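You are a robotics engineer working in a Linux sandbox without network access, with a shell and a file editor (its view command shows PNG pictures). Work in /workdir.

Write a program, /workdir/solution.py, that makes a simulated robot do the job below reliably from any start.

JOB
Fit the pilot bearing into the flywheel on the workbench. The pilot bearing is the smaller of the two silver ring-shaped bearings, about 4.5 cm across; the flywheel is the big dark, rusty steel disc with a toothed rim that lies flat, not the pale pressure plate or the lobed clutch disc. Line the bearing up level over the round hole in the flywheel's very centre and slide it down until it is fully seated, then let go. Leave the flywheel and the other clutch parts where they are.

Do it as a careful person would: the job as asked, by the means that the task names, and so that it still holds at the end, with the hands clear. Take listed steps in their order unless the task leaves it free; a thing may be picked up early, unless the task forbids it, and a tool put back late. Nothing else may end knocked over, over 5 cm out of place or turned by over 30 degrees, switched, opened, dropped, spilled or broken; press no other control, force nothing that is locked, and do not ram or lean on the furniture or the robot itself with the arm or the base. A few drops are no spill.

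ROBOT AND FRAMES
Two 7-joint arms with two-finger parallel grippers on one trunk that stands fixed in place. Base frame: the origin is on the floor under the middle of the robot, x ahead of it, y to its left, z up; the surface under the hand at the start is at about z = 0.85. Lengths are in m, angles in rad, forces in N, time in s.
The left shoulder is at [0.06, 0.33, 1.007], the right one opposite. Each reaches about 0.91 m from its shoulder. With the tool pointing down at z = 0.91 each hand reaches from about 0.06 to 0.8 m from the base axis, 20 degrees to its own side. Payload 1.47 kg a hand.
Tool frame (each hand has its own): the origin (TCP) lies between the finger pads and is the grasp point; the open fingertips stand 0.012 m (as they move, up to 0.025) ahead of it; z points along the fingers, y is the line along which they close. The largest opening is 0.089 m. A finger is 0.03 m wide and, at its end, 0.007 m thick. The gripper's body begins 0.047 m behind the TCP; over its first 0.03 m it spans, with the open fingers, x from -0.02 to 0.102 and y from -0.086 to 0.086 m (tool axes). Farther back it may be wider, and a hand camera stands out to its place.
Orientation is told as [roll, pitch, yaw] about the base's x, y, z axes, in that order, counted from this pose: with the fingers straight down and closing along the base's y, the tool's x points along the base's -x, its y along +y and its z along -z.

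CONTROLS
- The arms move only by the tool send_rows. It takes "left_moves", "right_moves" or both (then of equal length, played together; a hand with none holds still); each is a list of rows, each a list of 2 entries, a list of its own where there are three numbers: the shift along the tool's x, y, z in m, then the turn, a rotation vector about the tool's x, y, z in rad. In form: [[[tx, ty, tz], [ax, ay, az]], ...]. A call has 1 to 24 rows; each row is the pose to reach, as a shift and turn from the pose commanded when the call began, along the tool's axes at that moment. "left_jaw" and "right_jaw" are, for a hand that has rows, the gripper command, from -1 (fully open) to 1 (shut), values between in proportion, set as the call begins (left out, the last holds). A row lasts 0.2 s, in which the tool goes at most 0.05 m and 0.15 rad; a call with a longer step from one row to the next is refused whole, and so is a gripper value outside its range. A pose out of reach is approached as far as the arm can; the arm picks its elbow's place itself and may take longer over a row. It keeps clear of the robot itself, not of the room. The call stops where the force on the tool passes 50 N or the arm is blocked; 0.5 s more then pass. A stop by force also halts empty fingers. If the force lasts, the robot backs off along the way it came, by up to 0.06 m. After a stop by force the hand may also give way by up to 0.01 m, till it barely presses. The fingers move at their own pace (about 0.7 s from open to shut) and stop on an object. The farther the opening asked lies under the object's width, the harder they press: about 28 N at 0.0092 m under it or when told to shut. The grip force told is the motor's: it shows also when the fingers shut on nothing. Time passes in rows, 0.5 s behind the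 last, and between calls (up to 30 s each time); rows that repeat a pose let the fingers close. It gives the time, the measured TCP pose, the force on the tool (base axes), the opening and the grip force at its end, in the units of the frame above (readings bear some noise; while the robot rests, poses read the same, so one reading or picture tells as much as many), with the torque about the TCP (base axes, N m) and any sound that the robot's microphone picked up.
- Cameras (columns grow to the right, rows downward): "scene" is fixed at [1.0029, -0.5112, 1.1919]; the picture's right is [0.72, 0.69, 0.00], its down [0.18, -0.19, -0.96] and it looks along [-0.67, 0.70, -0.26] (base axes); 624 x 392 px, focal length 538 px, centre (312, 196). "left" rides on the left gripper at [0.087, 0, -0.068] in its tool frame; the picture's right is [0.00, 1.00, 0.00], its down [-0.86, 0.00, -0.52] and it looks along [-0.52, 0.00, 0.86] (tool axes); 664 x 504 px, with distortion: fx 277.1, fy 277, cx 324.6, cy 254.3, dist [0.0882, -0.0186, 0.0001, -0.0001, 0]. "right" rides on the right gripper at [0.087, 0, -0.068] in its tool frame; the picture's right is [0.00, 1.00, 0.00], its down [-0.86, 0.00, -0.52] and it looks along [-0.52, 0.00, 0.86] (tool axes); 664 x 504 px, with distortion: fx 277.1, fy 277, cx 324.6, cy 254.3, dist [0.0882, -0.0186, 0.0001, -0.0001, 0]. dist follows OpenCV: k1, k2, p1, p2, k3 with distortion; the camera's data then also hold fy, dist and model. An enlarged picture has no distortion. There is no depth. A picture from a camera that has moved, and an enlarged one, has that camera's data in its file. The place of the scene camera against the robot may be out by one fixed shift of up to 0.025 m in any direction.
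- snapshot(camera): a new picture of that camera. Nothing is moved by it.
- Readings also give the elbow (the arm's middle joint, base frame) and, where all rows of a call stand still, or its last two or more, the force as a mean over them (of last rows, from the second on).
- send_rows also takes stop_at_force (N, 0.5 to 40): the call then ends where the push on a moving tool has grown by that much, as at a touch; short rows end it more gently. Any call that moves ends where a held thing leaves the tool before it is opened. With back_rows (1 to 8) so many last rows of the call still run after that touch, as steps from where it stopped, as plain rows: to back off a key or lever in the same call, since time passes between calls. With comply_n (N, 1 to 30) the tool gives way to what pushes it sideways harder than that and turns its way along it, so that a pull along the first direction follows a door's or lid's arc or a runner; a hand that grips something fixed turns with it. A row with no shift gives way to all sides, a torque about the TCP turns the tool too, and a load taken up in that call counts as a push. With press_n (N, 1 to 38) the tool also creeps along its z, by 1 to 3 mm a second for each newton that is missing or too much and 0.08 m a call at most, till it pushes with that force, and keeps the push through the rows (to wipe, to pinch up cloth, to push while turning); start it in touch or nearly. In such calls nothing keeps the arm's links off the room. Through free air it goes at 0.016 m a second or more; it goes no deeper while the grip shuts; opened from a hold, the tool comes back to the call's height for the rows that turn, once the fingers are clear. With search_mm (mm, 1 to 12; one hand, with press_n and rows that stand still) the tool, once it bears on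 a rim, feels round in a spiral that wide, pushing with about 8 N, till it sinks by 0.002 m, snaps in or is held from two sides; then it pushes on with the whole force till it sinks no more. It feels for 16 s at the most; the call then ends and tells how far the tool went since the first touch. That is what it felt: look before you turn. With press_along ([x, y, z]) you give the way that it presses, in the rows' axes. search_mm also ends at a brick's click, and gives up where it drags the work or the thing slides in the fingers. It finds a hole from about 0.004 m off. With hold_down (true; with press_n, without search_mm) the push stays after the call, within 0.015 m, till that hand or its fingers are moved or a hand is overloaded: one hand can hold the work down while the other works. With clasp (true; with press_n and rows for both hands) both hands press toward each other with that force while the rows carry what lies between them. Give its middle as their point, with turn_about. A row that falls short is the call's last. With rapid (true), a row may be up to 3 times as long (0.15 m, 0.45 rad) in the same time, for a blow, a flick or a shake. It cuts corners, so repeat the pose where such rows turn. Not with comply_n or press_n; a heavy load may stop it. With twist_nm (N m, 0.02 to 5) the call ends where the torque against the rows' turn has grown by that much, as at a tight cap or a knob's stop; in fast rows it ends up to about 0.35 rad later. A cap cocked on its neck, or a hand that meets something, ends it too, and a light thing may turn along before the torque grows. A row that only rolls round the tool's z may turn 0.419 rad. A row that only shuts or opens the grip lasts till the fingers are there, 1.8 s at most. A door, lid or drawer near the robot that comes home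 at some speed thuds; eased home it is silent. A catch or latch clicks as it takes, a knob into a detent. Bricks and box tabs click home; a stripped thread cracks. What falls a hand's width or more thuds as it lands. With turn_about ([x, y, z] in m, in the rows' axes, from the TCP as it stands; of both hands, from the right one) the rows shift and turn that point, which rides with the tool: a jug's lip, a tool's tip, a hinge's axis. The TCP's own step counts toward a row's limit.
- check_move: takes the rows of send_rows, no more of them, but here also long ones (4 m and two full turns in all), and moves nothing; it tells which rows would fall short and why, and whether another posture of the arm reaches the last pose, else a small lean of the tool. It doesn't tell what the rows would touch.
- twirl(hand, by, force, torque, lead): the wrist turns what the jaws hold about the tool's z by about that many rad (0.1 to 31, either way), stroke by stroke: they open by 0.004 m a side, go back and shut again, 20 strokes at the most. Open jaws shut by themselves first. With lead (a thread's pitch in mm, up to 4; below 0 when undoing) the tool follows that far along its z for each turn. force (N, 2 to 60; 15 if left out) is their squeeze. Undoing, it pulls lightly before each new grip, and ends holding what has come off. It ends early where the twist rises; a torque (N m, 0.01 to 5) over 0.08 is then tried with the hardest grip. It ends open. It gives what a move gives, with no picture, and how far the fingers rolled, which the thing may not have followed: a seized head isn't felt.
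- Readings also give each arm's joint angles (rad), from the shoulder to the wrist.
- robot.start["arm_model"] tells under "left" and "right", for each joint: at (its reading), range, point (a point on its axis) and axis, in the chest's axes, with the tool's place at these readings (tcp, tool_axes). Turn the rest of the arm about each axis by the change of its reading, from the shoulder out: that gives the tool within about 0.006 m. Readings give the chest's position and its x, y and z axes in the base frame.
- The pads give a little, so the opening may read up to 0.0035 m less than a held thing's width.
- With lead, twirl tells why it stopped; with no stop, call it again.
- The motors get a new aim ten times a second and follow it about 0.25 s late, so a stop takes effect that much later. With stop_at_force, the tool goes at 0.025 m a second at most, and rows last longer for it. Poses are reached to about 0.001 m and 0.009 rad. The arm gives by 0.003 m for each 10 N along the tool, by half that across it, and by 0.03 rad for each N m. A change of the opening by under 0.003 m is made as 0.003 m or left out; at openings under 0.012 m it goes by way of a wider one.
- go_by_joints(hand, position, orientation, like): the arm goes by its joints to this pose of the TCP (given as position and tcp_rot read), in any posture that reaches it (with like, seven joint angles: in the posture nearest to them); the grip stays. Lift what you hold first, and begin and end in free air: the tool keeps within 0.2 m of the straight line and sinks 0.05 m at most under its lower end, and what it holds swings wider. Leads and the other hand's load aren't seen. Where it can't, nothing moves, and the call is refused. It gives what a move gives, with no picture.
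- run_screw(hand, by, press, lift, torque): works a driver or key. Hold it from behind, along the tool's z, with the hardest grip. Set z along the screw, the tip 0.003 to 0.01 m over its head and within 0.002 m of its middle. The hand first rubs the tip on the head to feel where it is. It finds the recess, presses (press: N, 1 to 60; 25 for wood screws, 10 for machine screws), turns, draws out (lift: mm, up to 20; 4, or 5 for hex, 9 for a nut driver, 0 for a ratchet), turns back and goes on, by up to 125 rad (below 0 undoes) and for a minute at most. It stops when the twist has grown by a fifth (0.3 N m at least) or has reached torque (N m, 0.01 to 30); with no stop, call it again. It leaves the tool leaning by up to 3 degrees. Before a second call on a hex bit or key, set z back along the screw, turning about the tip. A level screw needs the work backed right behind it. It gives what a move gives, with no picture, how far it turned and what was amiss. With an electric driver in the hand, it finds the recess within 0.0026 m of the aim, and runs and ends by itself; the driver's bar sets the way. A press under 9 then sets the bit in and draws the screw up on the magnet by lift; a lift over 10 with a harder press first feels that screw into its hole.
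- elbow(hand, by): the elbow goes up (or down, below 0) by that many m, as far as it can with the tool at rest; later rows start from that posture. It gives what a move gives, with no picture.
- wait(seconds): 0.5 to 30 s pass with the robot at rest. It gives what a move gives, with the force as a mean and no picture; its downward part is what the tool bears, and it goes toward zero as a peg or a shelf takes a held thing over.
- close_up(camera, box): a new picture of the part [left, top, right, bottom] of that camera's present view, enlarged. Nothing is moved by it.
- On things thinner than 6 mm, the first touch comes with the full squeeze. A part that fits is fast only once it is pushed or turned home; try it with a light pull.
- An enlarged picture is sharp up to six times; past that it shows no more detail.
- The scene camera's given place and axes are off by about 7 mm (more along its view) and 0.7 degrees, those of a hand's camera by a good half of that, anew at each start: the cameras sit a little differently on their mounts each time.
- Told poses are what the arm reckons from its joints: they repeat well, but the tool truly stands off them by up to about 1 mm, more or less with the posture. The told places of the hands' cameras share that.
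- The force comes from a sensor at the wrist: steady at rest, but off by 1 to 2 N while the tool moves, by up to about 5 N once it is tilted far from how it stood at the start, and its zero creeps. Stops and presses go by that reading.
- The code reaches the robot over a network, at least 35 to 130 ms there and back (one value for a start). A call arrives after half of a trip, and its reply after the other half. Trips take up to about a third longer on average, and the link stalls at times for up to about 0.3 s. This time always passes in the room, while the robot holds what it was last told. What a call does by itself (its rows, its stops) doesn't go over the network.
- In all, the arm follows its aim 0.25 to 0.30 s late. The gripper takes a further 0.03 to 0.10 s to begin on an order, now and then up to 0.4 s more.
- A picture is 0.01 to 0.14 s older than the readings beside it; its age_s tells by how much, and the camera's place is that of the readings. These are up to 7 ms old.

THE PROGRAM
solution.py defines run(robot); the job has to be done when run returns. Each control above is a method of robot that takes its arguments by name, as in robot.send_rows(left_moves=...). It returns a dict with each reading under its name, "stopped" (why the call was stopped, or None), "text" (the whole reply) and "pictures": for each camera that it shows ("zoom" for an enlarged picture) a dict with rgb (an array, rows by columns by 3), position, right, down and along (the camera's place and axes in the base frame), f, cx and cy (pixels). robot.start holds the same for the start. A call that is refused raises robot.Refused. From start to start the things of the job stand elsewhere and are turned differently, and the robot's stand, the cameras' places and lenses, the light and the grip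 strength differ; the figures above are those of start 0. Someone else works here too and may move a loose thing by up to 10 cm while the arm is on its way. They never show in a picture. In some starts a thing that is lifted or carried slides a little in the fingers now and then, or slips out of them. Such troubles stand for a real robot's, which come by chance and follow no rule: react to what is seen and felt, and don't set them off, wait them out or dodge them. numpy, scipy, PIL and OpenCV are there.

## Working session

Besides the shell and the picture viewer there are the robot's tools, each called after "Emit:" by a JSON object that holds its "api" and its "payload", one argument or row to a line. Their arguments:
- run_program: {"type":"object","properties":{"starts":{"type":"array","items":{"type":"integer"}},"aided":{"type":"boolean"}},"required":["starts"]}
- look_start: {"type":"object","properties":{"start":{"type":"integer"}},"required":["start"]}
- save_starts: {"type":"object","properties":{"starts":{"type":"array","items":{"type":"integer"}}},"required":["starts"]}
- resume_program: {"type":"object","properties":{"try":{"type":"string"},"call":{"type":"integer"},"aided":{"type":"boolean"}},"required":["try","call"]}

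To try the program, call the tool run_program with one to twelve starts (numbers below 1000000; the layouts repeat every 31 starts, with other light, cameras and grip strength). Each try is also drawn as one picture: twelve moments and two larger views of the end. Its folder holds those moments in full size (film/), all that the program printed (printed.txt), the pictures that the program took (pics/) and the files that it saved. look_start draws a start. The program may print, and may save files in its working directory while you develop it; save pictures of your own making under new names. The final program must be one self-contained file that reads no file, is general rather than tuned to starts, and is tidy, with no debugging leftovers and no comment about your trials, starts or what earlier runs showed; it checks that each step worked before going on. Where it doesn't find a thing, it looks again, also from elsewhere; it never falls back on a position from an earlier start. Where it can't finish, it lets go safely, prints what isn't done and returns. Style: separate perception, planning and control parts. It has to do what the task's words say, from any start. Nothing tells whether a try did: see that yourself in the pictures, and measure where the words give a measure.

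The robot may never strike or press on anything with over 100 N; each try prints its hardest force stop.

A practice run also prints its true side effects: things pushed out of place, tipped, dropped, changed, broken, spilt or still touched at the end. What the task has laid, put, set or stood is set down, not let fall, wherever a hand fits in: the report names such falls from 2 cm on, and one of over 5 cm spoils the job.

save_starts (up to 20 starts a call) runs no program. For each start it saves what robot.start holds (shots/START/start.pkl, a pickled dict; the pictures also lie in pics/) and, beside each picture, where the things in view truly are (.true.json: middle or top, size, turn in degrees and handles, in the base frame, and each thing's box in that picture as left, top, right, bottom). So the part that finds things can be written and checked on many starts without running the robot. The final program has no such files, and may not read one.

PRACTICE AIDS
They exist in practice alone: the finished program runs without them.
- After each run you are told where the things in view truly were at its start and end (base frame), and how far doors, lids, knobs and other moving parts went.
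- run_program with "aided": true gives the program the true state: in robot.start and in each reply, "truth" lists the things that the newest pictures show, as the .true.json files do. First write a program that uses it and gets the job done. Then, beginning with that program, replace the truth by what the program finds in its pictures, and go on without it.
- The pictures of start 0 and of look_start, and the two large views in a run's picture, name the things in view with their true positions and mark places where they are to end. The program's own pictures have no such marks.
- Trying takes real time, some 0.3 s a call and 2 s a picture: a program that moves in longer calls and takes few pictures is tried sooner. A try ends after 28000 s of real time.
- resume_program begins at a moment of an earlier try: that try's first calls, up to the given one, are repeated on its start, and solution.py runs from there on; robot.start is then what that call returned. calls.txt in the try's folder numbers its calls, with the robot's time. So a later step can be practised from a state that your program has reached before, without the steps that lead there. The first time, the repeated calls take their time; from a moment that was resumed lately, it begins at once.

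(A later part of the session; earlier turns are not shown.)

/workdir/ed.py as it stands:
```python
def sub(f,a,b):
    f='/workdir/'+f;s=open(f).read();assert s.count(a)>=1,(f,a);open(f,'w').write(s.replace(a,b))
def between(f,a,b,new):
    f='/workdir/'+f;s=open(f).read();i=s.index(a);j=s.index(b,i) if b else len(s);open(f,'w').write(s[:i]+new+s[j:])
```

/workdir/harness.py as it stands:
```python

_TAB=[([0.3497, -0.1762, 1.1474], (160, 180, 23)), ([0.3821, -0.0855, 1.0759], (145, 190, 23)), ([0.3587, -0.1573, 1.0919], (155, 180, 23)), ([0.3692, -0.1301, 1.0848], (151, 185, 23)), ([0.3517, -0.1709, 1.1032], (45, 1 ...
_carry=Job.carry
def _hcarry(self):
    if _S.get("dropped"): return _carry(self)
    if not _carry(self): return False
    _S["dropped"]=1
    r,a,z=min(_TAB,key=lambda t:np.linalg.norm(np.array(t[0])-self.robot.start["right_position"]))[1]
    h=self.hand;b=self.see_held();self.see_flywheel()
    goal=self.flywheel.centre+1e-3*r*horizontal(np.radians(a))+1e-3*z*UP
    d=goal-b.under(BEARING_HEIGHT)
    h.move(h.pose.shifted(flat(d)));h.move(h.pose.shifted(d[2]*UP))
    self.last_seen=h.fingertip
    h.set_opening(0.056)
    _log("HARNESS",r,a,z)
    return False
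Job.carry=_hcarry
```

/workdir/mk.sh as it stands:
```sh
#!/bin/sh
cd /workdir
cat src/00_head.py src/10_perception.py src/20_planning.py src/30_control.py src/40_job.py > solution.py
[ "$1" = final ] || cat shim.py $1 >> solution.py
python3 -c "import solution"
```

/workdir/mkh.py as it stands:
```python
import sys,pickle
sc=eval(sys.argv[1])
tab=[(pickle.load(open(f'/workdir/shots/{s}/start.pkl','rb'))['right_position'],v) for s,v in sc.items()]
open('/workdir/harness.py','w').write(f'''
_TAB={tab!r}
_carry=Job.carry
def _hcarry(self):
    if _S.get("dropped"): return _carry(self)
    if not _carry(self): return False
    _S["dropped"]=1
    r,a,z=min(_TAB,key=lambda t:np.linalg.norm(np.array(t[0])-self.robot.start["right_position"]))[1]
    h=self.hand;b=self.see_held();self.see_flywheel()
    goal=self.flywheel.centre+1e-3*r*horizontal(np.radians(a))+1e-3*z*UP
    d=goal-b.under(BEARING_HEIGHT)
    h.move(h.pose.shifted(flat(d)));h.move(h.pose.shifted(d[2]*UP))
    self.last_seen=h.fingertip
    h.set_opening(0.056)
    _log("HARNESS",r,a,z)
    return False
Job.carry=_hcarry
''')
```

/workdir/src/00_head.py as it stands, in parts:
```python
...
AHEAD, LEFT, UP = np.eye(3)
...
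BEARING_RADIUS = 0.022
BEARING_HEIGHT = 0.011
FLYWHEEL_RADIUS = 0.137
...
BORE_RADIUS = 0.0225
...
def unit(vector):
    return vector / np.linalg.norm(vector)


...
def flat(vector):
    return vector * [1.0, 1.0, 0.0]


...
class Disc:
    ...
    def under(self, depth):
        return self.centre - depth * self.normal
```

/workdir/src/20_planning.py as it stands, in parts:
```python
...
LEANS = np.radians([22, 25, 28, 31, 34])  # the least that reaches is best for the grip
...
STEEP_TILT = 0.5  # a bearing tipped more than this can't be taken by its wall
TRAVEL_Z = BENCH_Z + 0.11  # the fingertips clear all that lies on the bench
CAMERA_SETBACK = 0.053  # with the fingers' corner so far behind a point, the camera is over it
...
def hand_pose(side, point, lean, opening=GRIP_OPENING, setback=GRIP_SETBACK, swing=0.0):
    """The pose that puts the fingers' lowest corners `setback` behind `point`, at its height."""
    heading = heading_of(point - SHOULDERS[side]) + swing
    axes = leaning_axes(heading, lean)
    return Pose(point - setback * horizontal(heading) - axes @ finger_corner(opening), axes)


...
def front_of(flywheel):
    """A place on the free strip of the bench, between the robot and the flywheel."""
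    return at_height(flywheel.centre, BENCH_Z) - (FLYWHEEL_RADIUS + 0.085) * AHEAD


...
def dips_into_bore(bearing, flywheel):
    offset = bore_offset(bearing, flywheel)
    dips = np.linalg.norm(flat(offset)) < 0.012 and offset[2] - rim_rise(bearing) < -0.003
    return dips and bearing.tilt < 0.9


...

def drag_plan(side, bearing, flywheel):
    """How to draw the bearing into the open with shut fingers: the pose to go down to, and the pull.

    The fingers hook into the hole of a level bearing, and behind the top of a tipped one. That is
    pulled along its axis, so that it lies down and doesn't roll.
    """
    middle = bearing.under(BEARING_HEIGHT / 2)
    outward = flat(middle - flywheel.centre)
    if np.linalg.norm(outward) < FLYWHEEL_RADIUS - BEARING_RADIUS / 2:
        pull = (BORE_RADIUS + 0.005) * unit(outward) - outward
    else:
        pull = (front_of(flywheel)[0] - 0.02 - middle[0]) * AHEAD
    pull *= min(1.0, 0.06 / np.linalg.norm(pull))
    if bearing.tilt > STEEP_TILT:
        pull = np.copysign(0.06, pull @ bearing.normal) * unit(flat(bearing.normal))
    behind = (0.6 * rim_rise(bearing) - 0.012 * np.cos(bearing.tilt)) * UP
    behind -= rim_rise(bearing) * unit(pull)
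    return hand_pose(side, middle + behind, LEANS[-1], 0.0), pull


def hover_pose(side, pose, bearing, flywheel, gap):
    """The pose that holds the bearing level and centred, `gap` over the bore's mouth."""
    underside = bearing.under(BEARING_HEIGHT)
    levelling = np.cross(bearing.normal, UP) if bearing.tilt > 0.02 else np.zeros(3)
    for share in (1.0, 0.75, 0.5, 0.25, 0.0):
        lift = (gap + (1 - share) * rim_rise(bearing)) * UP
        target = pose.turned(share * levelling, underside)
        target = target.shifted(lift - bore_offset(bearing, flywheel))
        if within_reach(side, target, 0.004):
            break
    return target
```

Emit:
{"api": "run_program", "payload": {
  "starts": [0,2,3,7,8,5],
  "aided": true
}}

```text
start 0: the program ran to its end; ended at 185 s after 133 calls; force stops 0; side effects: none; picture: runs/017_start0/film.png
truly, at the start (base frame, m): pilot bearing middle [0.521, -0.124, 0.855], turned -13.0 degrees; flywheel's centre bore top [0.741, 0.054, 0.857], turned -90.0 degrees; cover bolt middle [0.62, 0.086, 0.884], turned -90.0 degrees; small washer middle [0.624, 0.21, 0.853], turned -90.0 degrees; plastic tag middle [0.63, 0.015, 0.851], turned -90.0 degrees; black card end middle [0.665, 0.218, 0.853], turned to 0.0 degrees (shut 0.0, open 150.0); plastic tag middle [0.631, -0.219, 0.851], turned -90.0 degrees; cover bolt middle [0.653, -0.034, 0.884], turned -90.0 degrees; cover bolt middle [0.709, 0.175, 0.884], turned -90.0 degrees; purple battery pack release button middle [0.723, 0.266, 0.895], slid to -0.0 (shut 0.0, open 0.003)
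truly, at the end (base frame, m): pilot bearing middle [0.741, 0.055, 0.863], turned -62.0 degrees; flywheel's centre bore top [0.741, 0.054, 0.857], turned -90.0 degrees; cover bolt middle [0.652, -0.034, 0.884], turned -90.0 degrees; plastic tag middle [0.631, -0.219, 0.851], turned -90.0 degrees; pressure plate middle [0.735, -0.161, 0.894], turned -90.0 degrees; plastic tag middle [0.63, 0.015, 0.851], turned -90.0 degrees; cover bolt middle [0.62, 0.087, 0.884], turned -90.0 degrees; round cream release button middle [0.724, -0.336, 0.9], slid to -0.0 (shut 0.0, open 0.004); cardboard sheet middle [0.775, -0.037, 0.855], turned -90.0 degrees; flywheel middle [0.741, 0.054, 0.875], turned -90.0 degrees; terminal clamp bolt middle [0.68, -0.337, 0.861], turned to -0.0 degrees (shut 0.0, open 720.0); red box flap middle [0.677, -0.339, 0.851], turned -90.0 degrees; battery terminal clamp middle [0.682, -0.358, 0.859], turned -98.0 degrees; vice jaw middle [0.32, 0.76, 0.92], slid to 0.0 (shut 0.0, open 0.08); dusty battery pack middle [0.775, -0.326, 0.884], turned -85.0 degrees; vice screw bar middle [0.245, 0.76, 0.896], turned to 0.0 degrees (shut 0.0, open 200.0)
truly, parts that move: black card end turns from 0 (shut) to 150 (open) degrees: 0 at the start, 0 to 0 on the way, 0 at the end; purple battery pack release button slides from 0 (shut) to 3 (open) mm: -0 at the start, -0 to -0 on the way, -0 at the end; vice jaw slides from 0 (shut) to 80 (open) mm: 0 at the start, 0 to 0 on the way, 0 at the end; vice screw bar turns from 0 (shut) to 200 (open) degrees: 0 at the start, 0 to 0 on the way, 0 at the end; round cream release button slides from 0 (shut) to 4 (open) mm: -0 at the start, -0 to -0 on the way, -0 at the end; terminal clamp bolt turns from 0 (shut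) to 720 (open) degrees: -0 at the start, -0 to -0 on the way, -0 at the end; black card end turns from 0 (shut) to 150 (open) degrees: 0 at the start, 0 to 0 on the way, 0 at the end; black card end turns from 0 (shut) to 150 (open) degrees: 0 at the start, 0 to 0 on the way, 0 at the end
The pilot bearing is seated in the flywheel.

start 2: the program ran to its end; ended at 194 s after 129 calls; force stops 0; side effects: none; picture: runs/017_start2/film.png
truly, at the start (base frame, m): pilot bearing middle [0.512, 0.286, 0.855], turned -28.0 degrees; flywheel's centre bore top [0.691, 0.054, 0.857], turned -90.0 degrees; vice jaw middle [0.27, 0.76, 0.92], slid to 0.0 (shut 0.0, open 0.08); vice screw bar middle [0.195, 0.76, 0.896], turned to 0.0 degrees (shut 0.0, open 200.0); cover bolt middle [0.603, -0.034, 0.884], turned -90.0 degrees; plastic tag middle [0.58, 0.015, 0.851], turned -90.0 degrees; cover bolt middle [0.57, 0.086, 0.884], turned -90.0 degrees; plastic tag middle [0.581, -0.219, 0.851], turned -90.0 degrees; pressure plate middle [0.686, -0.161, 0.894], turned -90.0 degrees; spare cover bolt middle [0.58, 0.64, 0.863], turned -90.0 degrees; flywheel middle [0.691, 0.054, 0.875], turned -90.0 degrees; cardboard sheet middle [0.725, -0.037, 0.855], turned -90.0 degrees; terminal clamp bolt middle [0.631, -0.338, 0.861], turned to -0.0 degrees (shut 0.0, open 720.0); small washer middle [0.574, 0.21, 0.853], turned -90.0 degrees; red box flap middle [0.627, -0.34, 0.851], turned -90.0 degrees; cover bolt middle [0.659, 0.175, 0.884], turned -90.0 degrees
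truly, at the end (base frame, m): pilot bearing middle [0.69, 0.054, 0.863], turned -84.0 degrees; flywheel's centre bore top [0.691, 0.054, 0.857], turned -90.0 degrees; cover bolt middle [0.57, 0.086, 0.884], turned -90.0 degrees; cover bolt middle [0.658, 0.175, 0.884], turned -90.0 degrees; small washer middle [0.574, 0.21, 0.853], turned -90.0 degrees; cover bolt middle [0.602, -0.034, 0.884], turned -90.0 degrees; plastic tag middle [0.58, 0.015, 0.851], turned -90.0 degrees; black card end middle [0.614, 0.218, 0.853], turned to 0.0 degrees (shut 0.0, open 150.0); flywheel middle [0.691, 0.054, 0.875], turned -90.0 degrees; purple battery pack release button middle [0.672, 0.266, 0.895], slid to -0.0 (shut 0.0, open 0.003); flattened wiper sleeve middle [0.68, 0.216, 0.853], turned -90.0 degrees; oily cardboard middle [0.715, 0.075, 0.851], turned -90.0 degrees; purple battery pack middle [0.719, 0.256, 0.878], turned -102.0 degrees; cover bolt middle [0.779, 0.142, 0.884], turned -90.0 degrees; cardboard sheet middle [0.725, -0.037, 0.855], turned -90.0 degrees; cover bolt middle [0.812, 0.022, 0.884], turned -90.0 degrees
truly, parts that move: vice jaw slides from 0 (shut) to 80 (open) mm: 0 at the start, 0 to 0 on the way, 0 at the end; vice screw bar turns from 0 (shut) to 200 (open) degrees: 0 at the start, 0 to 0 on the way, 0 at the end; terminal clamp bolt turns from 0 (shut) to 720 (open) degrees: -0 at the start, -0 to -0 on the way, -0 at the end; parts scale tare button slides from 0 (shut) to 2 (open) mm: -0 at the start, -0 to -0 on the way, -0 at the end; black card end turns from 0 (shut) to 150 (open) degrees: 0 at the start, 0 to 0 on the way, 0 at the end; purple battery pack release button slides from 0 (shut) to 3 (open) mm: -0 at the start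, -0 to -0 on the way, -0 at the end; black card end turns from 0 (shut) to 150 (open) degrees: 0 at the start, 0 to 0 on the way, 0 at the end; black card end turns from 0 (shut) to 150 (open) degrees: 0 at the start, 0 to 0 on the way, 0 at the end
The pilot bearing is seated in the flywheel.

start 3: the program ran to its end; ended at 633 s after 306 calls; force stops 0; side effects: none; picture: runs/017_start3/film.png
truly, at the start (base frame, m): pilot bearing middle [0.453, -0.013, 0.855], turned 35.0 degrees; flywheel's centre bore top [0.741, 0.054, 0.857], turned -90.0 degrees; cover bolt middle [0.62, 0.086, 0.884], turned -90.0 degrees; plastic tag middle [0.631, -0.219, 0.851], turned -90.0 degrees; cover bolt middle [0.653, -0.034, 0.884], turned -90.0 degrees; small washer middle [0.624, 0.21, 0.853], turned -90.0 degrees; plastic tag middle [0.63, 0.015, 0.851], turned -90.0 degrees; black card end middle [0.665, 0.218, 0.853], turned to 0.0 degrees (shut 0.0, open 150.0); cover bolt middle [0.709, 0.175, 0.884], turned -90.0 degrees; pressure plate middle [0.736, -0.161, 0.894], turned -90.0 degrees; terminal clamp bolt middle [0.681, -0.338, 0.861], turned to -0.0 degrees (shut 0.0, open 720.0); red box flap middle [0.677, -0.34, 0.851], turned -90.0 degrees; battery terminal clamp middle [0.682, -0.358, 0.859], turned -98.0 degrees; purple battery pack release button middle [0.723, 0.266, 0.895], slid to -0.0 (shut 0.0, open 0.003); round cream release button middle [0.724, -0.336, 0.9], slid to -0.0 (shut 0.0, open 0.004)
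truly, at the end (base frame, m): pilot bearing middle [0.582, 0.055, 0.865], turned 18.0 degrees; flywheel's centre bore top [0.74, 0.054, 0.857], turned -90.0 degrees; cover bolt middle [0.651, -0.034, 0.884], turned -90.0 degrees; pressure plate middle [0.734, -0.161, 0.894], turned -90.0 degrees; plastic tag middle [0.631, -0.219, 0.851], turned -90.0 degrees; plastic tag middle [0.63, 0.015, 0.851], turned -90.0 degrees; cover bolt middle [0.619, 0.087, 0.884], turned -90.0 degrees; cardboard sheet middle [0.774, -0.037, 0.855], turned -90.0 degrees; round cream release button middle [0.724, -0.336, 0.9], slid to -0.0 (shut 0.0, open 0.004); flywheel middle [0.74, 0.054, 0.875], turned -90.0 degrees; terminal clamp bolt middle [0.68, -0.337, 0.861], turned to -0.0 degrees (shut 0.0, open 720.0); red box flap middle [0.676, -0.339, 0.851], turned -90.0 degrees; battery terminal clamp middle [0.681, -0.358, 0.859], turned -98.0 degrees; vice jaw middle [0.32, 0.76, 0.92], slid to 0.0 (shut 0.0, open 0.08); dusty battery pack middle [0.775, -0.327, 0.884], turned -85.0 degrees; vice screw bar middle [0.245, 0.76, 0.896], turned to 0.0 degrees (shut 0.0, open 200.0)
truly, parts that move: black card end turns from 0 (shut) to 150 (open) degrees: 0 at the start, 0 to 0 on the way, 0 at the end; terminal clamp bolt turns from 0 (shut) to 720 (open) degrees: -0 at the start, -0 to -0 on the way, -0 at the end; purple battery pack release button slides from 0 (shut) to 3 (open) mm: -0 at the start, -0 to -0 on the way, -0 at the end; round cream release button slides from 0 (shut) to 4 (open) mm: -0 at the start, -0 to -0 on the way, -0 at the end; vice jaw slides from 0 (shut) to 80 (open) mm: 0 at the start, 0 to 0 on the way, 0 at the end; vice screw bar turns from 0 (shut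) to 200 (open) degrees: 0 at the start, 0 to 0 on the way, 0 at the end; black card end turns from 0 (shut) to 150 (open) degrees: 0 at the start, 0 to 0 on the way, 0 at the end; black card end turns from 0 (shut) to 150 (open) degrees: 0 at the start, 0 to 0 on the way, 0 at the end
Not done: the pilot bearing isn't seated in the flywheel (it would not go in).

start 7: the program ran to its end; ended at 165 s after 119 calls; force stops 0; side effects: none; picture: runs/017_start7/film.png
truly, at the start (base frame, m): pilot bearing middle [0.491, 0.098, 0.855], turned -20.0 degrees; flywheel's centre bore top [0.741, 0.004, 0.857], turned -90.0 degrees; cover bolt middle [0.653, -0.084, 0.884], turned -90.0 degrees; cover bolt middle [0.62, 0.036, 0.884], turned -90.0 degrees; plastic tag middle [0.63, -0.035, 0.851], turned -90.0 degrees; plastic tag middle [0.631, -0.269, 0.851], turned -90.0 degrees; small washer middle [0.624, 0.16, 0.853], turned -90.0 degrees; pressure plate middle [0.736, -0.211, 0.894], turned -90.0 degrees; black card end middle [0.665, 0.168, 0.853], turned to 0.0 degrees (shut 0.0, open 150.0); cover bolt middle [0.709, 0.125, 0.884], turned -90.0 degrees; flywheel middle [0.741, 0.004, 0.875], turned -90.0 degrees; purple battery pack release button middle [0.723, 0.216, 0.895], slid to -0.0 (shut 0.0, open 0.003)
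truly, at the end (base frame, m): pilot bearing middle [0.741, 0.004, 0.863], turned -118.0 degrees; flywheel's centre bore top [0.741, 0.004, 0.857], turned -90.0 degrees; cover bolt middle [0.62, 0.036, 0.884], turned -90.0 degrees; small washer middle [0.624, 0.16, 0.853], turned -90.0 degrees; cover bolt middle [0.709, 0.125, 0.884], turned -90.0 degrees; black card end middle [0.664, 0.168, 0.853], turned to 0.0 degrees (shut 0.0, open 150.0); purple battery pack release button middle [0.723, 0.216, 0.895], slid to -0.0 (shut 0.0, open 0.003); plastic tag middle [0.63, -0.035, 0.851], turned -90.0 degrees; flattened wiper sleeve middle [0.73, 0.166, 0.853], turned -90.0 degrees; cover bolt middle [0.652, -0.084, 0.884], turned -90.0 degrees; flywheel middle [0.741, 0.004, 0.875], turned -90.0 degrees; purple battery pack middle [0.769, 0.206, 0.878], turned -102.0 degrees; oily cardboard middle [0.765, 0.025, 0.851], turned -90.0 degrees; cover bolt middle [0.829, 0.092, 0.884], turned -90.0 degrees; parts scale tare button middle [0.639, 0.42, 0.869], slid to -0.0 (shut 0.0, open 0.002); cardboard sheet middle [0.775, -0.087, 0.855], turned -90.0 degrees
truly, parts that move: black card end turns from 0 (shut) to 150 (open) degrees: 0 at the start, 0 to 0 on the way, 0 at the end; purple battery pack release button slides from 0 (shut) to 3 (open) mm: -0 at the start, -0 to -0 on the way, -0 at the end; black card end turns from 0 (shut) to 150 (open) degrees: 0 at the start, 0 to 0 on the way, 0 at the end; black card end turns from 0 (shut) to 150 (open) degrees: 0 at the start, 0 to 0 on the way, 0 at the end; parts scale tare button slides from 0 (shut) to 2 (open) mm: -0 at the start, -0 to -0 on the way, -0 at the end
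The pilot bearing is seated in the flywheel.

start 8: the program ran to its end; ended at 153 s after 110 calls; force stops 0; side effects: none; picture: runs/017_start8/film.png
truly, at the start (base frame, m): pilot bearing middle [0.453, -0.03, 0.855], turned 2.0 degrees; flywheel's centre bore top [0.741, 0.004, 0.857], turned -90.0 degrees; small washer middle [0.624, 0.16, 0.853], turned -90.0 degrees; cover bolt middle [0.62, 0.036, 0.884], turned -90.0 degrees; black card end middle [0.665, 0.168, 0.853], turned to 0.0 degrees (shut 0.0, open 150.0); cover bolt middle [0.709, 0.125, 0.884], turned -90.0 degrees; purple battery pack release button middle [0.723, 0.216, 0.895], slid to -0.0 (shut 0.0, open 0.003); parts scale tare button middle [0.639, 0.42, 0.869], slid to -0.0 (shut 0.0, open 0.002); cover bolt middle [0.653, -0.084, 0.884], turned -90.0 degrees; flattened wiper sleeve middle [0.73, 0.166, 0.853], turned -90.0 degrees; plastic tag middle [0.63, -0.035, 0.851], turned -90.0 degrees; plastic tag middle [0.631, -0.269, 0.851], turned -90.0 degrees; purple battery pack middle [0.769, 0.206, 0.878], turned -102.0 degrees; flywheel middle [0.741, 0.004, 0.875], turned -90.0 degrees; pressure plate middle [0.736, -0.211, 0.894], turned -90.0 degrees; black card end middle [0.797, 0.165, 0.853], turned to 0.0 degrees (shut 0.0, open 150.0)
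truly, at the end (base frame, m): pilot bearing middle [0.74, 0.004, 0.863], turned -38.0 degrees; flywheel's centre bore top [0.74, 0.004, 0.857], turned -90.0 degrees; cover bolt middle [0.652, -0.084, 0.884], turned -90.0 degrees; cover bolt middle [0.62, 0.037, 0.884], turned -90.0 degrees; plastic tag middle [0.63, -0.035, 0.851], turned -90.0 degrees; pressure plate middle [0.735, -0.21, 0.894], turned -90.0 degrees; plastic tag middle [0.631, -0.269, 0.851], turned -90.0 degrees; flywheel middle [0.74, 0.004, 0.875], turned -90.0 degrees; cardboard sheet middle [0.775, -0.087, 0.855], turned -90.0 degrees; cover bolt middle [0.708, 0.125, 0.884], turned -90.0 degrees; round cream release button middle [0.724, -0.386, 0.9], slid to -0.0 (shut 0.0, open 0.004); oily cardboard middle [0.765, 0.025, 0.851], turned -90.0 degrees; terminal clamp bolt middle [0.68, -0.387, 0.861], turned to -0.0 degrees (shut 0.0, open 720.0); small washer middle [0.624, 0.161, 0.853], turned -90.0 degrees; red box flap middle [0.677, -0.389, 0.851], turned -90.0 degrees; cover bolt middle [0.861, -0.028, 0.884], turned -90.0 degrees
truly, parts that move: black card end turns from 0 (shut) to 150 (open) degrees: 0 at the start, 0 to 0 on the way, 0 at the end; purple battery pack release button slides from 0 (shut) to 3 (open) mm: -0 at the start, -0 to -0 on the way, -0 at the end; parts scale tare button slides from 0 (shut) to 2 (open) mm: -0 at the start, -0 to -0 on the way, -0 at the end; black card end turns from 0 (shut) to 150 (open) degrees: 0 at the start, 0 to 0 on the way, 0 at the end; black card end turns from 0 (shut) to 150 (open) degrees: 0 at the start, 0 to 0 on the way, 0 at the end; round cream release button slides from 0 (shut) to 4 (open) mm: -0 at the start,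 -0 to -0 on the way, -0 at the end; terminal clamp bolt turns from 0 (shut) to 720 (open) degrees: -0 at the start, -0 to -0 on the way, -0 at the end; black card end turns from 0 (shut) to 150 (open) degrees: 0 at the start, 0 to 0 on the way, 0 at the end
The pilot bearing is seated in the flywheel.

start 5: the program ran to its end; ended at 134 s after 103 calls; force stops 0; side effects: none; picture: runs/017_start5/film.png
truly, at the start (base frame, m): pilot bearing middle [0.426, 0.003, 0.855], turned -89.0 degrees; flywheel's centre bore top [0.791, -0.046, 0.857], turned -90.0 degrees; cover bolt middle [0.67, -0.014, 0.884], turned -90.0 degrees; cover bolt middle [0.703, -0.134, 0.884], turned -90.0 degrees; plastic tag middle [0.68, -0.085, 0.851], turned -90.0 degrees; small washer middle [0.674, 0.11, 0.853], turned -90.0 degrees; plastic tag middle [0.681, -0.319, 0.851], turned -90.0 degrees
truly, at the end (base frame, m): pilot bearing middle [0.791, -0.045, 0.863], turned -81.0 degrees; flywheel's centre bore top [0.791, -0.046, 0.857], turned -90.0 degrees; cover bolt middle [0.702, -0.134, 0.884], turned -90.0 degrees; cover bolt middle [0.67, -0.013, 0.884], turned -90.0 degrees; plastic tag middle [0.68, -0.085, 0.851], turned -90.0 degrees; vice jaw middle [0.37, 0.66, 0.92], slid to 0.0 (shut 0.0, open 0.08); vice screw bar middle [0.295, 0.66, 0.896], turned to 0.0 degrees (shut 0.0, open 200.0); flywheel middle [0.791, -0.046, 0.875], turned -90.0 degrees; pressure plate middle [0.786, -0.261, 0.894], turned -90.0 degrees; plastic tag middle [0.681, -0.319, 0.851], turned -90.0 degrees; cover bolt middle [0.759, 0.075, 0.884], turned -90.0 degrees; small washer middle [0.674, 0.11, 0.853], turned -90.0 degrees; cardboard sheet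 middle [0.825, -0.137, 0.855], turned -90.0 degrees; black card end middle [0.714, 0.118, 0.853], turned to 0.0 degrees (shut 0.0, open 150.0); oily cardboard middle [0.815, -0.025, 0.851], turned -90.0 degrees; flattened wiper sleeve middle [0.78, 0.117, 0.853], turned -90.0 degrees
truly, parts that move: black card end turns from 0 (shut) to 150 (open) degrees: 0 at the start, 0 to 0 on the way, 0 at the end; purple battery pack release button slides from 0 (shut) to 3 (open) mm: -0 at the start, -0 to -0 on the way, -0 at the end; parts scale tare button slides from 0 (shut) to 2 (open) mm: -0 at the start, -0 to -0 on the way, -0 at the end; black card end turns from 0 (shut) to 150 (open) degrees: 0 at the start, 0 to 0 on the way, 0 at the end; vice jaw slides from 0 (shut) to 80 (open) mm: 0 at the start, 0 to 0 on the way, 0 at the end; vice screw bar turns from 0 (shut) to 200 (open) degrees: 0 at the start, 0 to 0 on the way, 0 at the end; black card end turns from 0 (shut) to 150 (open) degrees: 0 at the start, 0 to 0 on the way, 0 at the end; black card end turns from 0 (shut) to 150 (open) degrees: 0 at the start, 0 to 0 on the way, 0 at the end
The pilot bearing is seated in the flywheel.
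```

```bash
cd /workdir && python3 sm.py 017 | cut -c1-620; for s in 0 2 3 7 8; do echo == $s; grep -A400 HARNESS runs/017_start$s/dbg.txt | grep -E "see_bearing.*D\(|feel|press_down" | head -$([ $s = 3 ] && echo 12 || echo 5) | cut -c1-140; done
```

```text
017_start0 HARNESS 160 180 23 F(568.5 55.4 861.2)0.4@-86 pick_X@54 F(568.5 55.5 861.3)0.8@-131 DRAG@65 F(505.9 54.3 861.2)0.8@-142 [t0 f4.5] pick_+ carry+ . . . . [t0 f4.7 -0.3,0.1,-4.0] inser+ I(739.3 54.4 869.2)0.4@104 press+ I(739.5 55.1 868.9)1.7@50 133 184.6 | OK
017_start2 HARNESS 145 190 23 none none none F(544.1 24.2 870.2)62.2@-167 DRAG@54 F(505.6 19.7 860.9)0.1@36 [t0 f4.1] pick_+ carry+ . . . . [t0 f3.8 0.4,0.1,-2.1] inser+ I(690.3 52.4 868.4)0.3@49 press+ I(689.6 53.0 868.5)0.3@38 129 193.5 | OK
017_start3 HARNESS 155 180 23 F(588.1 50.7 871.9)38.2@-175 DRAG@71 F(583.8 50.2 871.1)32.2@-175 DRAG@82 SHORT P(537.9 44.0 903.3) (-2.5 0.3 -3.4)@83 F(583.7 50.3 870.9)32.1@-175 DRAG@93 F(583.4 50.0 870.9)32.0@-175 DRAG@104 F(583.0 50.1 871.0)31.8@-175 DRAG@115 SHORT P(536.7 44.7 903.5) (-2.0 -0.2 -3.7)@116 F(583.1 50.6 870.9)31.8@-175 DRAG@126 SHORT P(536.8 44.3 903.6) (-2.4 0.4 -4.3)@127 F(582.9 50.7 870.8)31.6@-175 DRAG@137 F(581.4 51.2 870.5)30.2@-175 DRAG@148 SHORT P(534.3 45.7 903.3) (-1.8 0.1 -3.7)@149 F(581.6 51.1 870.8)30.3@-175 DRAG@159 F(581.4 51.4 870.6)30.2@-175 DRAG@170 F(581.2 51.5 870.6)30.2@-175 
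017_start5 HARNESS 157 170 23 F(596.1 -26.8 861.2)0.3@-98 [t0 f4.1] pick_+ carry+ . . . [t1 f4.0 0.3,0.2,-2.9] inser+ I(790.3 -45.1 868.5)0.2@-177 press+ I(790.2 -45.0 868.1)0.1@-173 103 134.1 | OK
017_start7 HARNESS 151 185 23 F(573.3 -37.7 862.5)0.5@60 pick_X@55 F(573.2 -37.9 862.3)0.2@94 DRAG@66 F(514.3 -36.4 862.4)0.5@84 [t0 f3.9] pick_+ carry+ . . [t1 f3.9 0.5,-0.6,-2.6] inser+ I(740.4 4.7 869.8)0.4@52 press+ I(740.6 4.6 869.7)0.3@57 119 164.9 | OK
017_start8 HARNESS 45 180 23 F(697.7 4.4 886.6)0.4@-19 pick_X@53 F(697.5 4.5 886.6)0.4@-19 DRAG@63 F(708.4 3.0 886.7)0.5@-49 [t0 f3.8] pick_+ carry+ . . [t0 f3.5 0.1,0.1,-3.1] inser+ I(739.6 4.9 868.1)0.3@10 press+ I(739.3 4.9 868.3)0.4@-12 110 153.0 | OK
== 0
[ 47  69.0]   see_bearing (568.7 55.5 861.0) -> D((568.5 55.4 861.2) tilt 0.4@-86 s0.97) true [0.57, 0.056, 0.855] 0
[ 51  77.7]   feel = False tip (566.3 53.6 873.1) F [-0.1, 0.4, 0.0] None
[ 52  77.7]   see_bearing (568.5 55.4 861.2) -> D((568.5 56.1 861.5) tilt 0.1@-164 s0.84) true [0.57, 0.056, 0.855] 0
[ 54  81.4]   feel = True tip (566.0 54.7 860.9) F [-0.7, -0.2, 0.7] stopped in row 8 (right hand): the force on the tool changed
[ 60  87.2]   see_bearing (568.5 56.1 861.0) -> D((568.5 55.5 861.3) tilt 0.8@-131 s0.97) true [0.57, 0.056, 0.855] 0
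== 2
[ 49  66.7]   see_bearing (545.2 23.9 872.0) -> D((544.1 24.2 870.2) tilt 62.2@-167 s0.94) true [0.55, 0.027, 0.868] 62
[ 53 106.3]   feel = True tip (566.2 31.3 884.8) F [-0.1, -0.7, 0.2] stopped in row 5 (left hand): the force on the tool changed 
[ 54 110.9]   press_down = None tip (507.2 18.2 889.0) F [-0.5, -0.5, -0.1] None
[ 60 116.6]   see_bearing (506.2 19.2 861.0) -> D((505.6 19.7 860.9) tilt 0.1@36 s0.97) true [0.506, 0.021, 0.855] 180
[ 64 124.8]   feel = False tip (503.5 20.5 873.3) F [-0.5, -0.4, -0.1] None
== 3
[ 66  92.4]   see_bearing (589.0 50.3 861.0) -> D((588.1 50.7 871.9) tilt 38.2@-175 s0.95) true [0.592, 0.051, 0.868] 38
[ 70 109.6]   feel = True tip (602.5 50.6 881.7) F [-2.2, 0.9, 1.1] stopped in row 3 (right hand): the force on the tool changed
[ 71 114.2]   press_down = None tip (542.3 45.4 850.5) F [-0.7, 0.7, -0.4] None
[ 77 120.0]   see_bearing (586.3 50.4 861.0) -> D((583.8 50.2 871.1) tilt 32.2@-175 s0.98) true [0.587, 0.051, 0.866] 32
[ 81 134.9]   feel = True tip (596.0 49.5 879.1) F [-0.8, 1.1, -0.1] stopped in row 3 (right hand): the force on the tool changed
[ 82 139.5]   press_down = None tip (539.0 44.9 849.8) F [1.8, 1.1, 4.1] None
[ 88 145.4]   see_bearing (586.0 50.9 861.0) -> D((583.7 50.3 870.9) tilt 32.1@-175 s0.97) true [0.587, 0.051, 0.866] 32
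[ 92 160.3]   feel = True tip (595.7 50.1 879.1) F [-1.1, 1.2, -0.2] stopped in row 3 (right hand): the force on the tool changed
[ 93 165.0]   press_down = None tip (537.6 45.0 849.8) F [0.4, 0.3, 3.9] None
[ 99 170.8]   see_bearing (585.6 50.0 861.0) -> D((583.4 50.0 870.9) tilt 32.0@-175 s0.97) true [0.587, 0.051, 0.866] 32
[103 186.8]   feel = True tip (595.2 50.0 878.8) F [-1.1, 1.1, -0.1] stopped in row 4 (right hand): the force on the tool changed
[104 191.4]   press_down = None tip (536.9 45.1 849.8) F [1.1, 0.5, 3.0] None
== 7
[ 48  66.5]   see_bearing (573.9 -38.1 861.0) -> D((573.3 -37.7 862.5) tilt 0.5@60 s1.00) true [0.574, -0.039, 0.855] 180
[ 52  75.0]   feel = False tip (571.3 -35.4 874.8) F [0.5, -0.2, 0.1] None
[ 53  75.0]   see_bearing (573.3 -37.7 862.5) -> D((572.7 -37.8 862.1) tilt 0.2@60 s0.89) true [0.574, -0.039, 0.855] 180
[ 55  78.8]   feel = True tip (570.1 -36.2 862.9) F [-0.6, 0.5, 0.8] stopped in row 9 (left hand): the force on the tool changed 
[ 61  84.2]   see_bearing (573.7 -37.8 861.0) -> D((573.2 -37.9 862.3) tilt 0.2@94 s0.97) true [0.574, -0.039, 0.855] 180
== 8
[ 46  65.3]   see_bearing (697.2 4.3 890.1) -> D((697.7 4.4 886.6) tilt 0.4@-19 s0.96) true [0.699, 0.004, 0.882] 0
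[ 50  72.4]   feel = False tip (695.2 2.6 898.4) F [0.7, 0.2, 1.1] None
[ 51  72.4]   see_bearing (697.7 4.4 886.6) -> D((697.6 4.4 886.7) tilt 0.3@-2 s0.82) true [0.699, 0.004, 0.882] 0
[ 53  76.3]   feel = True tip (695.4 3.0 884.7) F [0.8, -0.3, 1.3] stopped in row 9 (right hand): the force on the tool changed
[ 59  81.6]   see_bearing (697.6 4.4 890.1) -> D((697.5 4.5 886.6) tilt 0.4@-19 s0.96) true [0.699, 0.004, 0.882] 0
```

```bash
cd /workdir && python3 - <<'EOF'
from ed import *
P='src/20_planning.py'
between(P,'def drag_plan(','def hover_pose(','''def drag_plan(side, bearing, flywheel):
    """How to draw the bearing into the open with shut fingers: the pose to go down to, the pull.

    The fingers' corner hooks into its hole. An upright bearing is hooked behind its top instead,
    and pulled along its axis, so that it lies down and doesn't roll.
    """
    middle = bearing.under(BEARING_HEIGHT / 2)
    outward = flat(middle - flywheel.centre)
    if np.linalg.norm(outward) < FLYWHEEL_RADIUS - BEARING_RADIUS / 2:
        pull = (BORE_RADIUS + 0.005) * unit(outward) - outward
    else:
        pull = (front_of(flywheel)[0] - 0.02 - middle[0]) * AHEAD
    if bearing.tilt < UPRIGHT_TILT:
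        hook, lean = bearing.centre - 0.012 * UP, min(LEANS[-1] + bearing.tilt, 0.96)
        pull *= min(1.0, 0.06 / np.linalg.norm(pull))
    else:
        pull = np.copysign(0.06, pull @ bearing.normal) * unit(flat(bearing.normal))
        hook, lean = middle + BEARING_RADIUS * (0.6 * UP - unit(pull)), LEANS[-1]
    return hand_pose(side, hook, lean, 0.0), pull


''')
sub(P,'''TRAVEL_Z = ''','''UPRIGHT_TILT = 0.85
TRAVEL_Z = ''')
sub(P,'dips and bearing.tilt < 0.9','dips and bearing.tilt < UPRIGHT_TILT')
EOF
python3 mkh.py "{3:(155,180,23),9:(155,180,23),10:(154,178,23),11:(158,180,23),17:(148,182,23)}"; ./mk.sh harness.py
```

```text
(no output)
```

Emit:
{"api": "run_program", "payload": {
  "starts": [3,9,10,11,17],
  "aided": true
}}

```text
start 3: the program ran to its end; ended at 382 s after 250 calls; force stops 0; side effects: none; picture: runs/018_start3/film.png
truly, at the start (base frame, m): pilot bearing middle [0.453, -0.013, 0.855], turned 35.0 degrees; flywheel's centre bore top [0.741, 0.054, 0.857], turned -90.0 degrees; cover bolt middle [0.62, 0.086, 0.884], turned -90.0 degrees; plastic tag middle [0.631, -0.219, 0.851], turned -90.0 degrees; cover bolt middle [0.653, -0.034, 0.884], turned -90.0 degrees; small washer middle [0.624, 0.21, 0.853], turned -90.0 degrees; plastic tag middle [0.63, 0.015, 0.851], turned -90.0 degrees; black card end middle [0.665, 0.218, 0.853], turned to 0.0 degrees (shut 0.0, open 150.0); cover bolt middle [0.709, 0.175, 0.884], turned -90.0 degrees; pressure plate middle [0.736, -0.161, 0.894], turned -90.0 degrees; terminal clamp bolt middle [0.681, -0.338, 0.861], turned to -0.0 degrees (shut 0.0, open 720.0); red box flap middle [0.677, -0.34, 0.851], turned -90.0 degrees; battery terminal clamp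 middle [0.682, -0.358, 0.859], turned -98.0 degrees; purple battery pack release button middle [0.723, 0.266, 0.895], slid to -0.0 (shut 0.0, open 0.003); round cream release button middle [0.724, -0.336, 0.9], slid to -0.0 (shut 0.0, open 0.004)
truly, at the end (base frame, m): pilot bearing middle [0.74, 0.054, 0.863], turned -27.0 degrees; flywheel's centre bore top [0.74, 0.054, 0.857], turned -90.0 degrees; cover bolt middle [0.652, -0.034, 0.884], turned -90.0 degrees; plastic tag middle [0.631, -0.219, 0.851], turned -90.0 degrees; pressure plate middle [0.735, -0.161, 0.894], turned -90.0 degrees; plastic tag middle [0.63, 0.015, 0.851], turned -90.0 degrees; cover bolt middle [0.62, 0.087, 0.884], turned -90.0 degrees; cardboard sheet middle [0.775, -0.037, 0.855], turned -90.0 degrees; round cream release button middle [0.724, -0.336, 0.9], slid to -0.0 (shut 0.0, open 0.004); flywheel middle [0.74, 0.054, 0.875], turned -90.0 degrees; terminal clamp bolt middle [0.68, -0.338, 0.861], turned to -0.0 degrees (shut 0.0, open 720.0); red box flap middle [0.677, -0.34, 0.851], turned -90.0 degrees; battery terminal clamp middle [0.681, -0.358, 0.859], turned -98.0 degrees; vice jaw middle [0.32, 0.76, 0.92], slid to 0.0 (shut 0.0, open 0.08); dusty battery pack middle [0.775, -0.327, 0.884], turned -85.0 degrees; vice screw bar middle [0.245, 0.76, 0.896], turned to 0.0 degrees (shut 0.0, open 200.0)
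truly, parts that move: black card end turns from 0 (shut) to 150 (open) degrees: 0 at the start, 0 to 0 on the way, 0 at the end; terminal clamp bolt turns from 0 (shut) to 720 (open) degrees: -0 at the start, -0 to -0 on the way, -0 at the end; purple battery pack release button slides from 0 (shut) to 3 (open) mm: -0 at the start, -0 to -0 on the way, -0 at the end; round cream release button slides from 0 (shut) to 4 (open) mm: -0 at the start, -0 to -0 on the way, -0 at the end; vice jaw slides from 0 (shut) to 80 (open) mm: 0 at the start, 0 to 0 on the way, 0 at the end; vice screw bar turns from 0 (shut) to 200 (open) degrees: 0 at the start, 0 to 0 on the way, 0 at the end; black card end turns from 0 (shut) to 150 (open) degrees: 0 at the start, 0 to 0 on the way, 0 at the end; black card end turns from 0 (shut) to 150 (open) degrees: 0 at the start, 0 to 0 on the way, 0 at the end
The pilot bearing is seated in the flywheel.

start 9: the program ran to its end; ended at 328 s after 229 calls; force stops 0; side effects: none; picture: runs/018_start9/film.png
truly, at the start (base frame, m): pilot bearing middle [0.399, -0.021, 0.855], turned -45.0 degrees; flywheel's centre bore top [0.691, -0.046, 0.857], turned -90.0 degrees; small washer middle [0.574, 0.11, 0.853], turned -90.0 degrees; cover bolt middle [0.603, -0.134, 0.884], turned -90.0 degrees; cover bolt middle [0.57, -0.014, 0.884], turned -90.0 degrees; plastic tag middle [0.58, -0.085, 0.851], turned -90.0 degrees; black card end middle [0.615, 0.118, 0.853], turned to 0.0 degrees (shut 0.0, open 150.0); plastic tag middle [0.581, -0.319, 0.851], turned -90.0 degrees; purple battery pack release button middle [0.673, 0.166, 0.895], slid to -0.0 (shut 0.0, open 0.003); cover bolt middle [0.659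, 0.075, 0.884], turned -90.0 degrees; pressure plate middle [0.686, -0.261, 0.894], turned -90.0 degrees; flattened wiper sleeve middle [0.68, 0.116, 0.853], turned -90.0 degrees; purple battery pack middle [0.719, 0.156, 0.878], turned -102.0 degrees; flywheel middle [0.691, -0.046, 0.875], turned -90.0 degrees
truly, at the end (base frame, m): pilot bearing middle [0.69, -0.046, 0.863], turned -77.0 degrees; flywheel's centre bore top [0.69, -0.046, 0.857], turned -90.0 degrees; cover bolt middle [0.602, -0.134, 0.884], turned -90.0 degrees; cover bolt middle [0.57, -0.013, 0.884], turned -90.0 degrees; plastic tag middle [0.58, -0.085, 0.851], turned -90.0 degrees; flywheel middle [0.69, -0.046, 0.875], turned -90.0 degrees; pressure plate middle [0.685, -0.261, 0.894], turned -90.0 degrees; cardboard sheet middle [0.725, -0.137, 0.855], turned -90.0 degrees; cover bolt middle [0.658, 0.075, 0.884], turned -90.0 degrees; plastic tag middle [0.581, -0.319, 0.851], turned -90.0 degrees; oily cardboard middle [0.715, -0.025, 0.851], turned -90.0 degrees; small washer middle [0.574, 0.11, 0.853], turned -90.0 degrees; cover bolt middle [0.811, -0.078, 0.884], turned -90.0 degrees; clutch disc middle [0.867, -0.162, 0.951], turned -89.0 degrees; black card end middle [0.614, 0.118, 0.853], turned to 0.0 degrees (shut 0.0, open 150.0); cover bolt middle [0.779, 0.043, 0.884], turned -90.0 degrees
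truly, parts that move: black card end turns from 0 (shut) to 150 (open) degrees: 0 at the start, 0 to 0 on the way, 0 at the end; purple battery pack release button slides from 0 (shut) to 3 (open) mm: -0 at the start, -0 to -0 on the way, -0 at the end; black card end turns from 0 (shut) to 150 (open) degrees: 0 at the start, 0 to 0 on the way, 0 at the end; black card end turns from 0 (shut) to 150 (open) degrees: 0 at the start, 0 to 0 on the way, 0 at the end; black card end turns from 0 (shut) to 150 (open) degrees: 0 at the start, 0 to 0 on the way, 0 at the end; black card end turns from 0 (shut) to 150 (open) degrees: 0 at the start, 0 to 0 on the way, 0 at the end
The pilot bearing is seated in the flywheel.

start 10: the program ran to its end; ended at 162 s after 112 calls; force stops 0; side effects: none; picture: runs/018_start10/film.png
truly, at the start (base frame, m): pilot bearing middle [0.443, 0.066, 0.855], turned -6.0 degrees; flywheel's centre bore top [0.691, 0.004, 0.857], turned -90.0 degrees; small washer middle [0.574, 0.16, 0.853], turned -90.0 degrees; black card end middle [0.615, 0.168, 0.853], turned to 0.0 degrees (shut 0.0, open 150.0); cover bolt middle [0.603, -0.084, 0.884], turned -90.0 degrees; cover bolt middle [0.57, 0.036, 0.884], turned -90.0 degrees; purple battery pack release button middle [0.673, 0.216, 0.895], slid to -0.0 (shut 0.0, open 0.003); parts scale tare button middle [0.589, 0.42, 0.869], slid to -0.0 (shut 0.0, open 0.002); plastic tag middle [0.58, -0.035, 0.851], turned -90.0 degrees; cover bolt middle [0.659, 0.125, 0.884], turned -90.0 degrees; plastic tag middle [0.581, -0.269, 0.851], turned -90.0 degrees; flattened wiper sleeve middle [0.681, 0.166, 0.853], turned -90.0 degrees; purple battery pack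 middle [0.719, 0.206, 0.878], turned -102.0 degrees; pressure plate middle [0.686, -0.211, 0.894], turned -90.0 degrees; flywheel middle [0.691, 0.004, 0.875], turned -90.0 degrees; black card end middle [0.747, 0.165, 0.853], turned to 0.0 degrees (shut 0.0, open 150.0)
truly, at the end (base frame, m): pilot bearing middle [0.691, 0.004, 0.863], turned -8.0 degrees; flywheel's centre bore top [0.691, 0.004, 0.857], turned -90.0 degrees; cover bolt middle [0.57, 0.036, 0.884], turned -90.0 degrees; cover bolt middle [0.658, 0.125, 0.884], turned -90.0 degrees; small washer middle [0.574, 0.16, 0.853], turned -90.0 degrees; purple battery pack release button middle [0.672, 0.216, 0.895], slid to -0.0 (shut 0.0, open 0.003); black card end middle [0.614, 0.168, 0.853], turned to 0.0 degrees (shut 0.0, open 150.0); flattened wiper sleeve middle [0.68, 0.166, 0.853], turned -90.0 degrees; flywheel middle [0.691, 0.004, 0.875], turned -90.0 degrees; purple battery pack middle [0.719, 0.206, 0.878], turned -102.0 degrees; plastic tag middle [0.58, -0.035, 0.851], turned -90.0 degrees; cover bolt middle [0.602, -0.084, 0.884], turned -90.0 degrees; cover bolt middle [0.779, 0.092, 0.884], turned -90.0 degrees; oily cardboard middle [0.715, 0.025, 0.851], turned -90.0 degrees; purple padded envelope middle [0.858, 0.075, 0.966], turned -91.0 degrees; short steel punch middle [0.82, 0.151, 0.857], turned -90.0 degrees
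truly, parts that move: black card end turns from 0 (shut) to 150 (open) degrees: 0 at the start, 0 to 0 on the way, 0 at the end; purple battery pack release button slides from 0 (shut) to 3 (open) mm: -0 at the start, -0 to -0 on the way, -0 at the end; parts scale tare button slides from 0 (shut) to 2 (open) mm: -0 at the start, -0 to -0 on the way, -0 at the end; black card end turns from 0 (shut) to 150 (open) degrees: 0 at the start, 0 to 0 on the way, 0 at the end; black card end turns from 0 (shut) to 150 (open) degrees: 0 at the start, 0 to 0 on the way, 0 at the end
The pilot bearing is seated in the flywheel.

start 11: the program ran to its end; ended at 337 s after 216 calls; force stops 0; side effects: none; picture: runs/018_start11/film.png
truly, at the start (base frame, m): pilot bearing middle [0.428, 0.077, 0.855], turned 73.0 degrees; flywheel's centre bore top [0.791, -0.046, 0.857], turned -90.0 degrees; cover bolt middle [0.67, -0.014, 0.884], turned -90.0 degrees; cover bolt middle [0.703, -0.134, 0.884], turned -90.0 degrees; plastic tag middle [0.68, -0.085, 0.851], turned -90.0 degrees; small washer middle [0.674, 0.11, 0.853], turned -90.0 degrees; black card end middle [0.715, 0.118, 0.853], turned to 0.0 degrees (shut 0.0, open 150.0)
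truly, at the end (base frame, m): pilot bearing middle [0.79, -0.045, 0.863], turned -26.0 degrees; flywheel's centre bore top [0.79, -0.046, 0.857], turned -90.0 degrees; cover bolt middle [0.702, -0.134, 0.884], turned -90.0 degrees; cover bolt middle [0.67, -0.013, 0.884], turned -90.0 degrees; plastic tag middle [0.68, -0.085, 0.851], turned -90.0 degrees; flywheel middle [0.79, -0.046, 0.875], turned -90.0 degrees; pressure plate middle [0.785, -0.261, 0.894], turned -90.0 degrees; plastic tag middle [0.681, -0.319, 0.851], turned -90.0 degrees; cover bolt middle [0.758, 0.075, 0.884], turned -90.0 degrees; small washer middle [0.674, 0.11, 0.853], turned -90.0 degrees; cardboard sheet middle [0.825, -0.137, 0.855], turned -90.0 degrees; black card end middle [0.714, 0.118, 0.853], turned to 0.0 degrees (shut 0.0, open 150.0); oily cardboard middle [0.815, -0.025, 0.851], turned -90.0 degrees; flattened wiper sleeve middle [0.78, 0.116, 0.853], turned -90.0 degrees; purple battery pack release button middle [0.772, 0.166, 0.895], slid to -0.0 (shut 0.0, open 0.003); cover bolt middle [0.911, -0.078, 0.884], turned -90.0 degrees
truly, parts that move: black card end turns from 0 (shut) to 150 (open) degrees: 0 at the start, 0 to 0 on the way, 0 at the end; black card end turns from 0 (shut) to 150 (open) degrees: 0 at the start, 0 to 0 on the way, 0 at the end; purple battery pack release button slides from 0 (shut) to 3 (open) mm: -0 at the start, -0 to -0 on the way, -0 at the end; parts scale tare button slides from 0 (shut) to 2 (open) mm: -0 at the start, -0 to -0 on the way, -0 at the end; black card end turns from 0 (shut) to 150 (open) degrees: 0 at the start, 0 to 0 on the way, 0 at the end; terminal clamp bolt turns from 0 (shut) to 720 (open) degrees: -0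 at the start, -0 to -0 on the way, -0 at the end; black card end turns from 0 (shut) to 150 (open) degrees: 0 at the start, 0 to 0 on the way, 0 at the end
The pilot bearing is seated in the flywheel.

start 17: the program ran to its end; ended at 154 s after 114 calls; force stops 0; side effects: none; picture: runs/018_start17/film.png
truly, at the start (base frame, m): pilot bearing middle [0.522, 0.153, 0.855], turned -132.0 degrees; flywheel's centre bore top [0.741, -0.046, 0.857], turned -90.0 degrees; cover bolt middle [0.653, -0.134, 0.884], turned -90.0 degrees; cover bolt middle [0.62, -0.014, 0.884], turned -90.0 degrees; plastic tag middle [0.63, -0.085, 0.851], turned -90.0 degrees; small washer middle [0.624, 0.11, 0.853], turned -90.0 degrees; plastic tag middle [0.631, -0.319, 0.851], turned -90.0 degrees; black card end middle [0.665, 0.118, 0.853], turned to 0.0 degrees (shut 0.0, open 150.0); purple battery pack release button middle [0.723, 0.166, 0.895], slid to -0.0 (shut 0.0, open 0.003); cover bolt middle [0.709, 0.075, 0.884], turned -90.0 degrees; pressure plate middle [0.736, -0.261, 0.894], turned -90.0 degrees
truly, at the end (base frame, m): pilot bearing middle [0.741, -0.046, 0.863], turned -31.0 degrees; flywheel's centre bore top [0.741, -0.046, 0.857], turned -90.0 degrees; small washer middle [0.624, 0.11, 0.853], turned -90.0 degrees; cover bolt middle [0.62, -0.014, 0.884], turned -90.0 degrees; cover bolt middle [0.708, 0.075, 0.884], turned -90.0 degrees; black card end middle [0.664, 0.118, 0.853], turned to 0.0 degrees (shut 0.0, open 150.0); purple battery pack release button middle [0.723, 0.166, 0.895], slid to -0.0 (shut 0.0, open 0.003); flattened wiper sleeve middle [0.73, 0.116, 0.853], turned -90.0 degrees; purple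 battery pack middle [0.769, 0.156, 0.878], turned -102.0 degrees; plastic tag middle [0.63, -0.085, 0.851], turned -90.0 degrees; flywheel middle [0.741, -0.046, 0.875], turned -90.0 degrees; cover bolt middle [0.652, -0.134, 0.884], turned -90.0 degrees; black card end middle [0.797, 0.115, 0.853], turned to 0.0 degrees (shut 0.0, open 150.0); oily cardboard middle [0.765, -0.025, 0.851], turned -90.0 degrees; cover bolt middle [0.829, 0.042, 0.884], turned -90.0 degrees; grey voltage converter middle [0.846, 0.22, 0.881], turned -82.0 degrees
truly, parts that move: black card end turns from 0 (shut) to 150 (open) degrees: 0 at the start, 0 to 0 on the way, 0 at the end; purple battery pack release button slides from 0 (shut) to 3 (open) mm: -0 at the start, -0 to -0 on the way, -0 at the end; black card end turns from 0 (shut) to 150 (open) degrees: 0 at the start, 0 to 0 on the way, 0 at the end; black card end turns from 0 (shut) to 150 (open) degrees: 0 at the start, 0 to 0 on the way, 0 at the end; parts scale tare button slides from 0 (shut) to 2 (open) mm: -0 at the start, -0 to -0 on the way, -0 at the end
The pilot bearing is seated in the flywheel.
```

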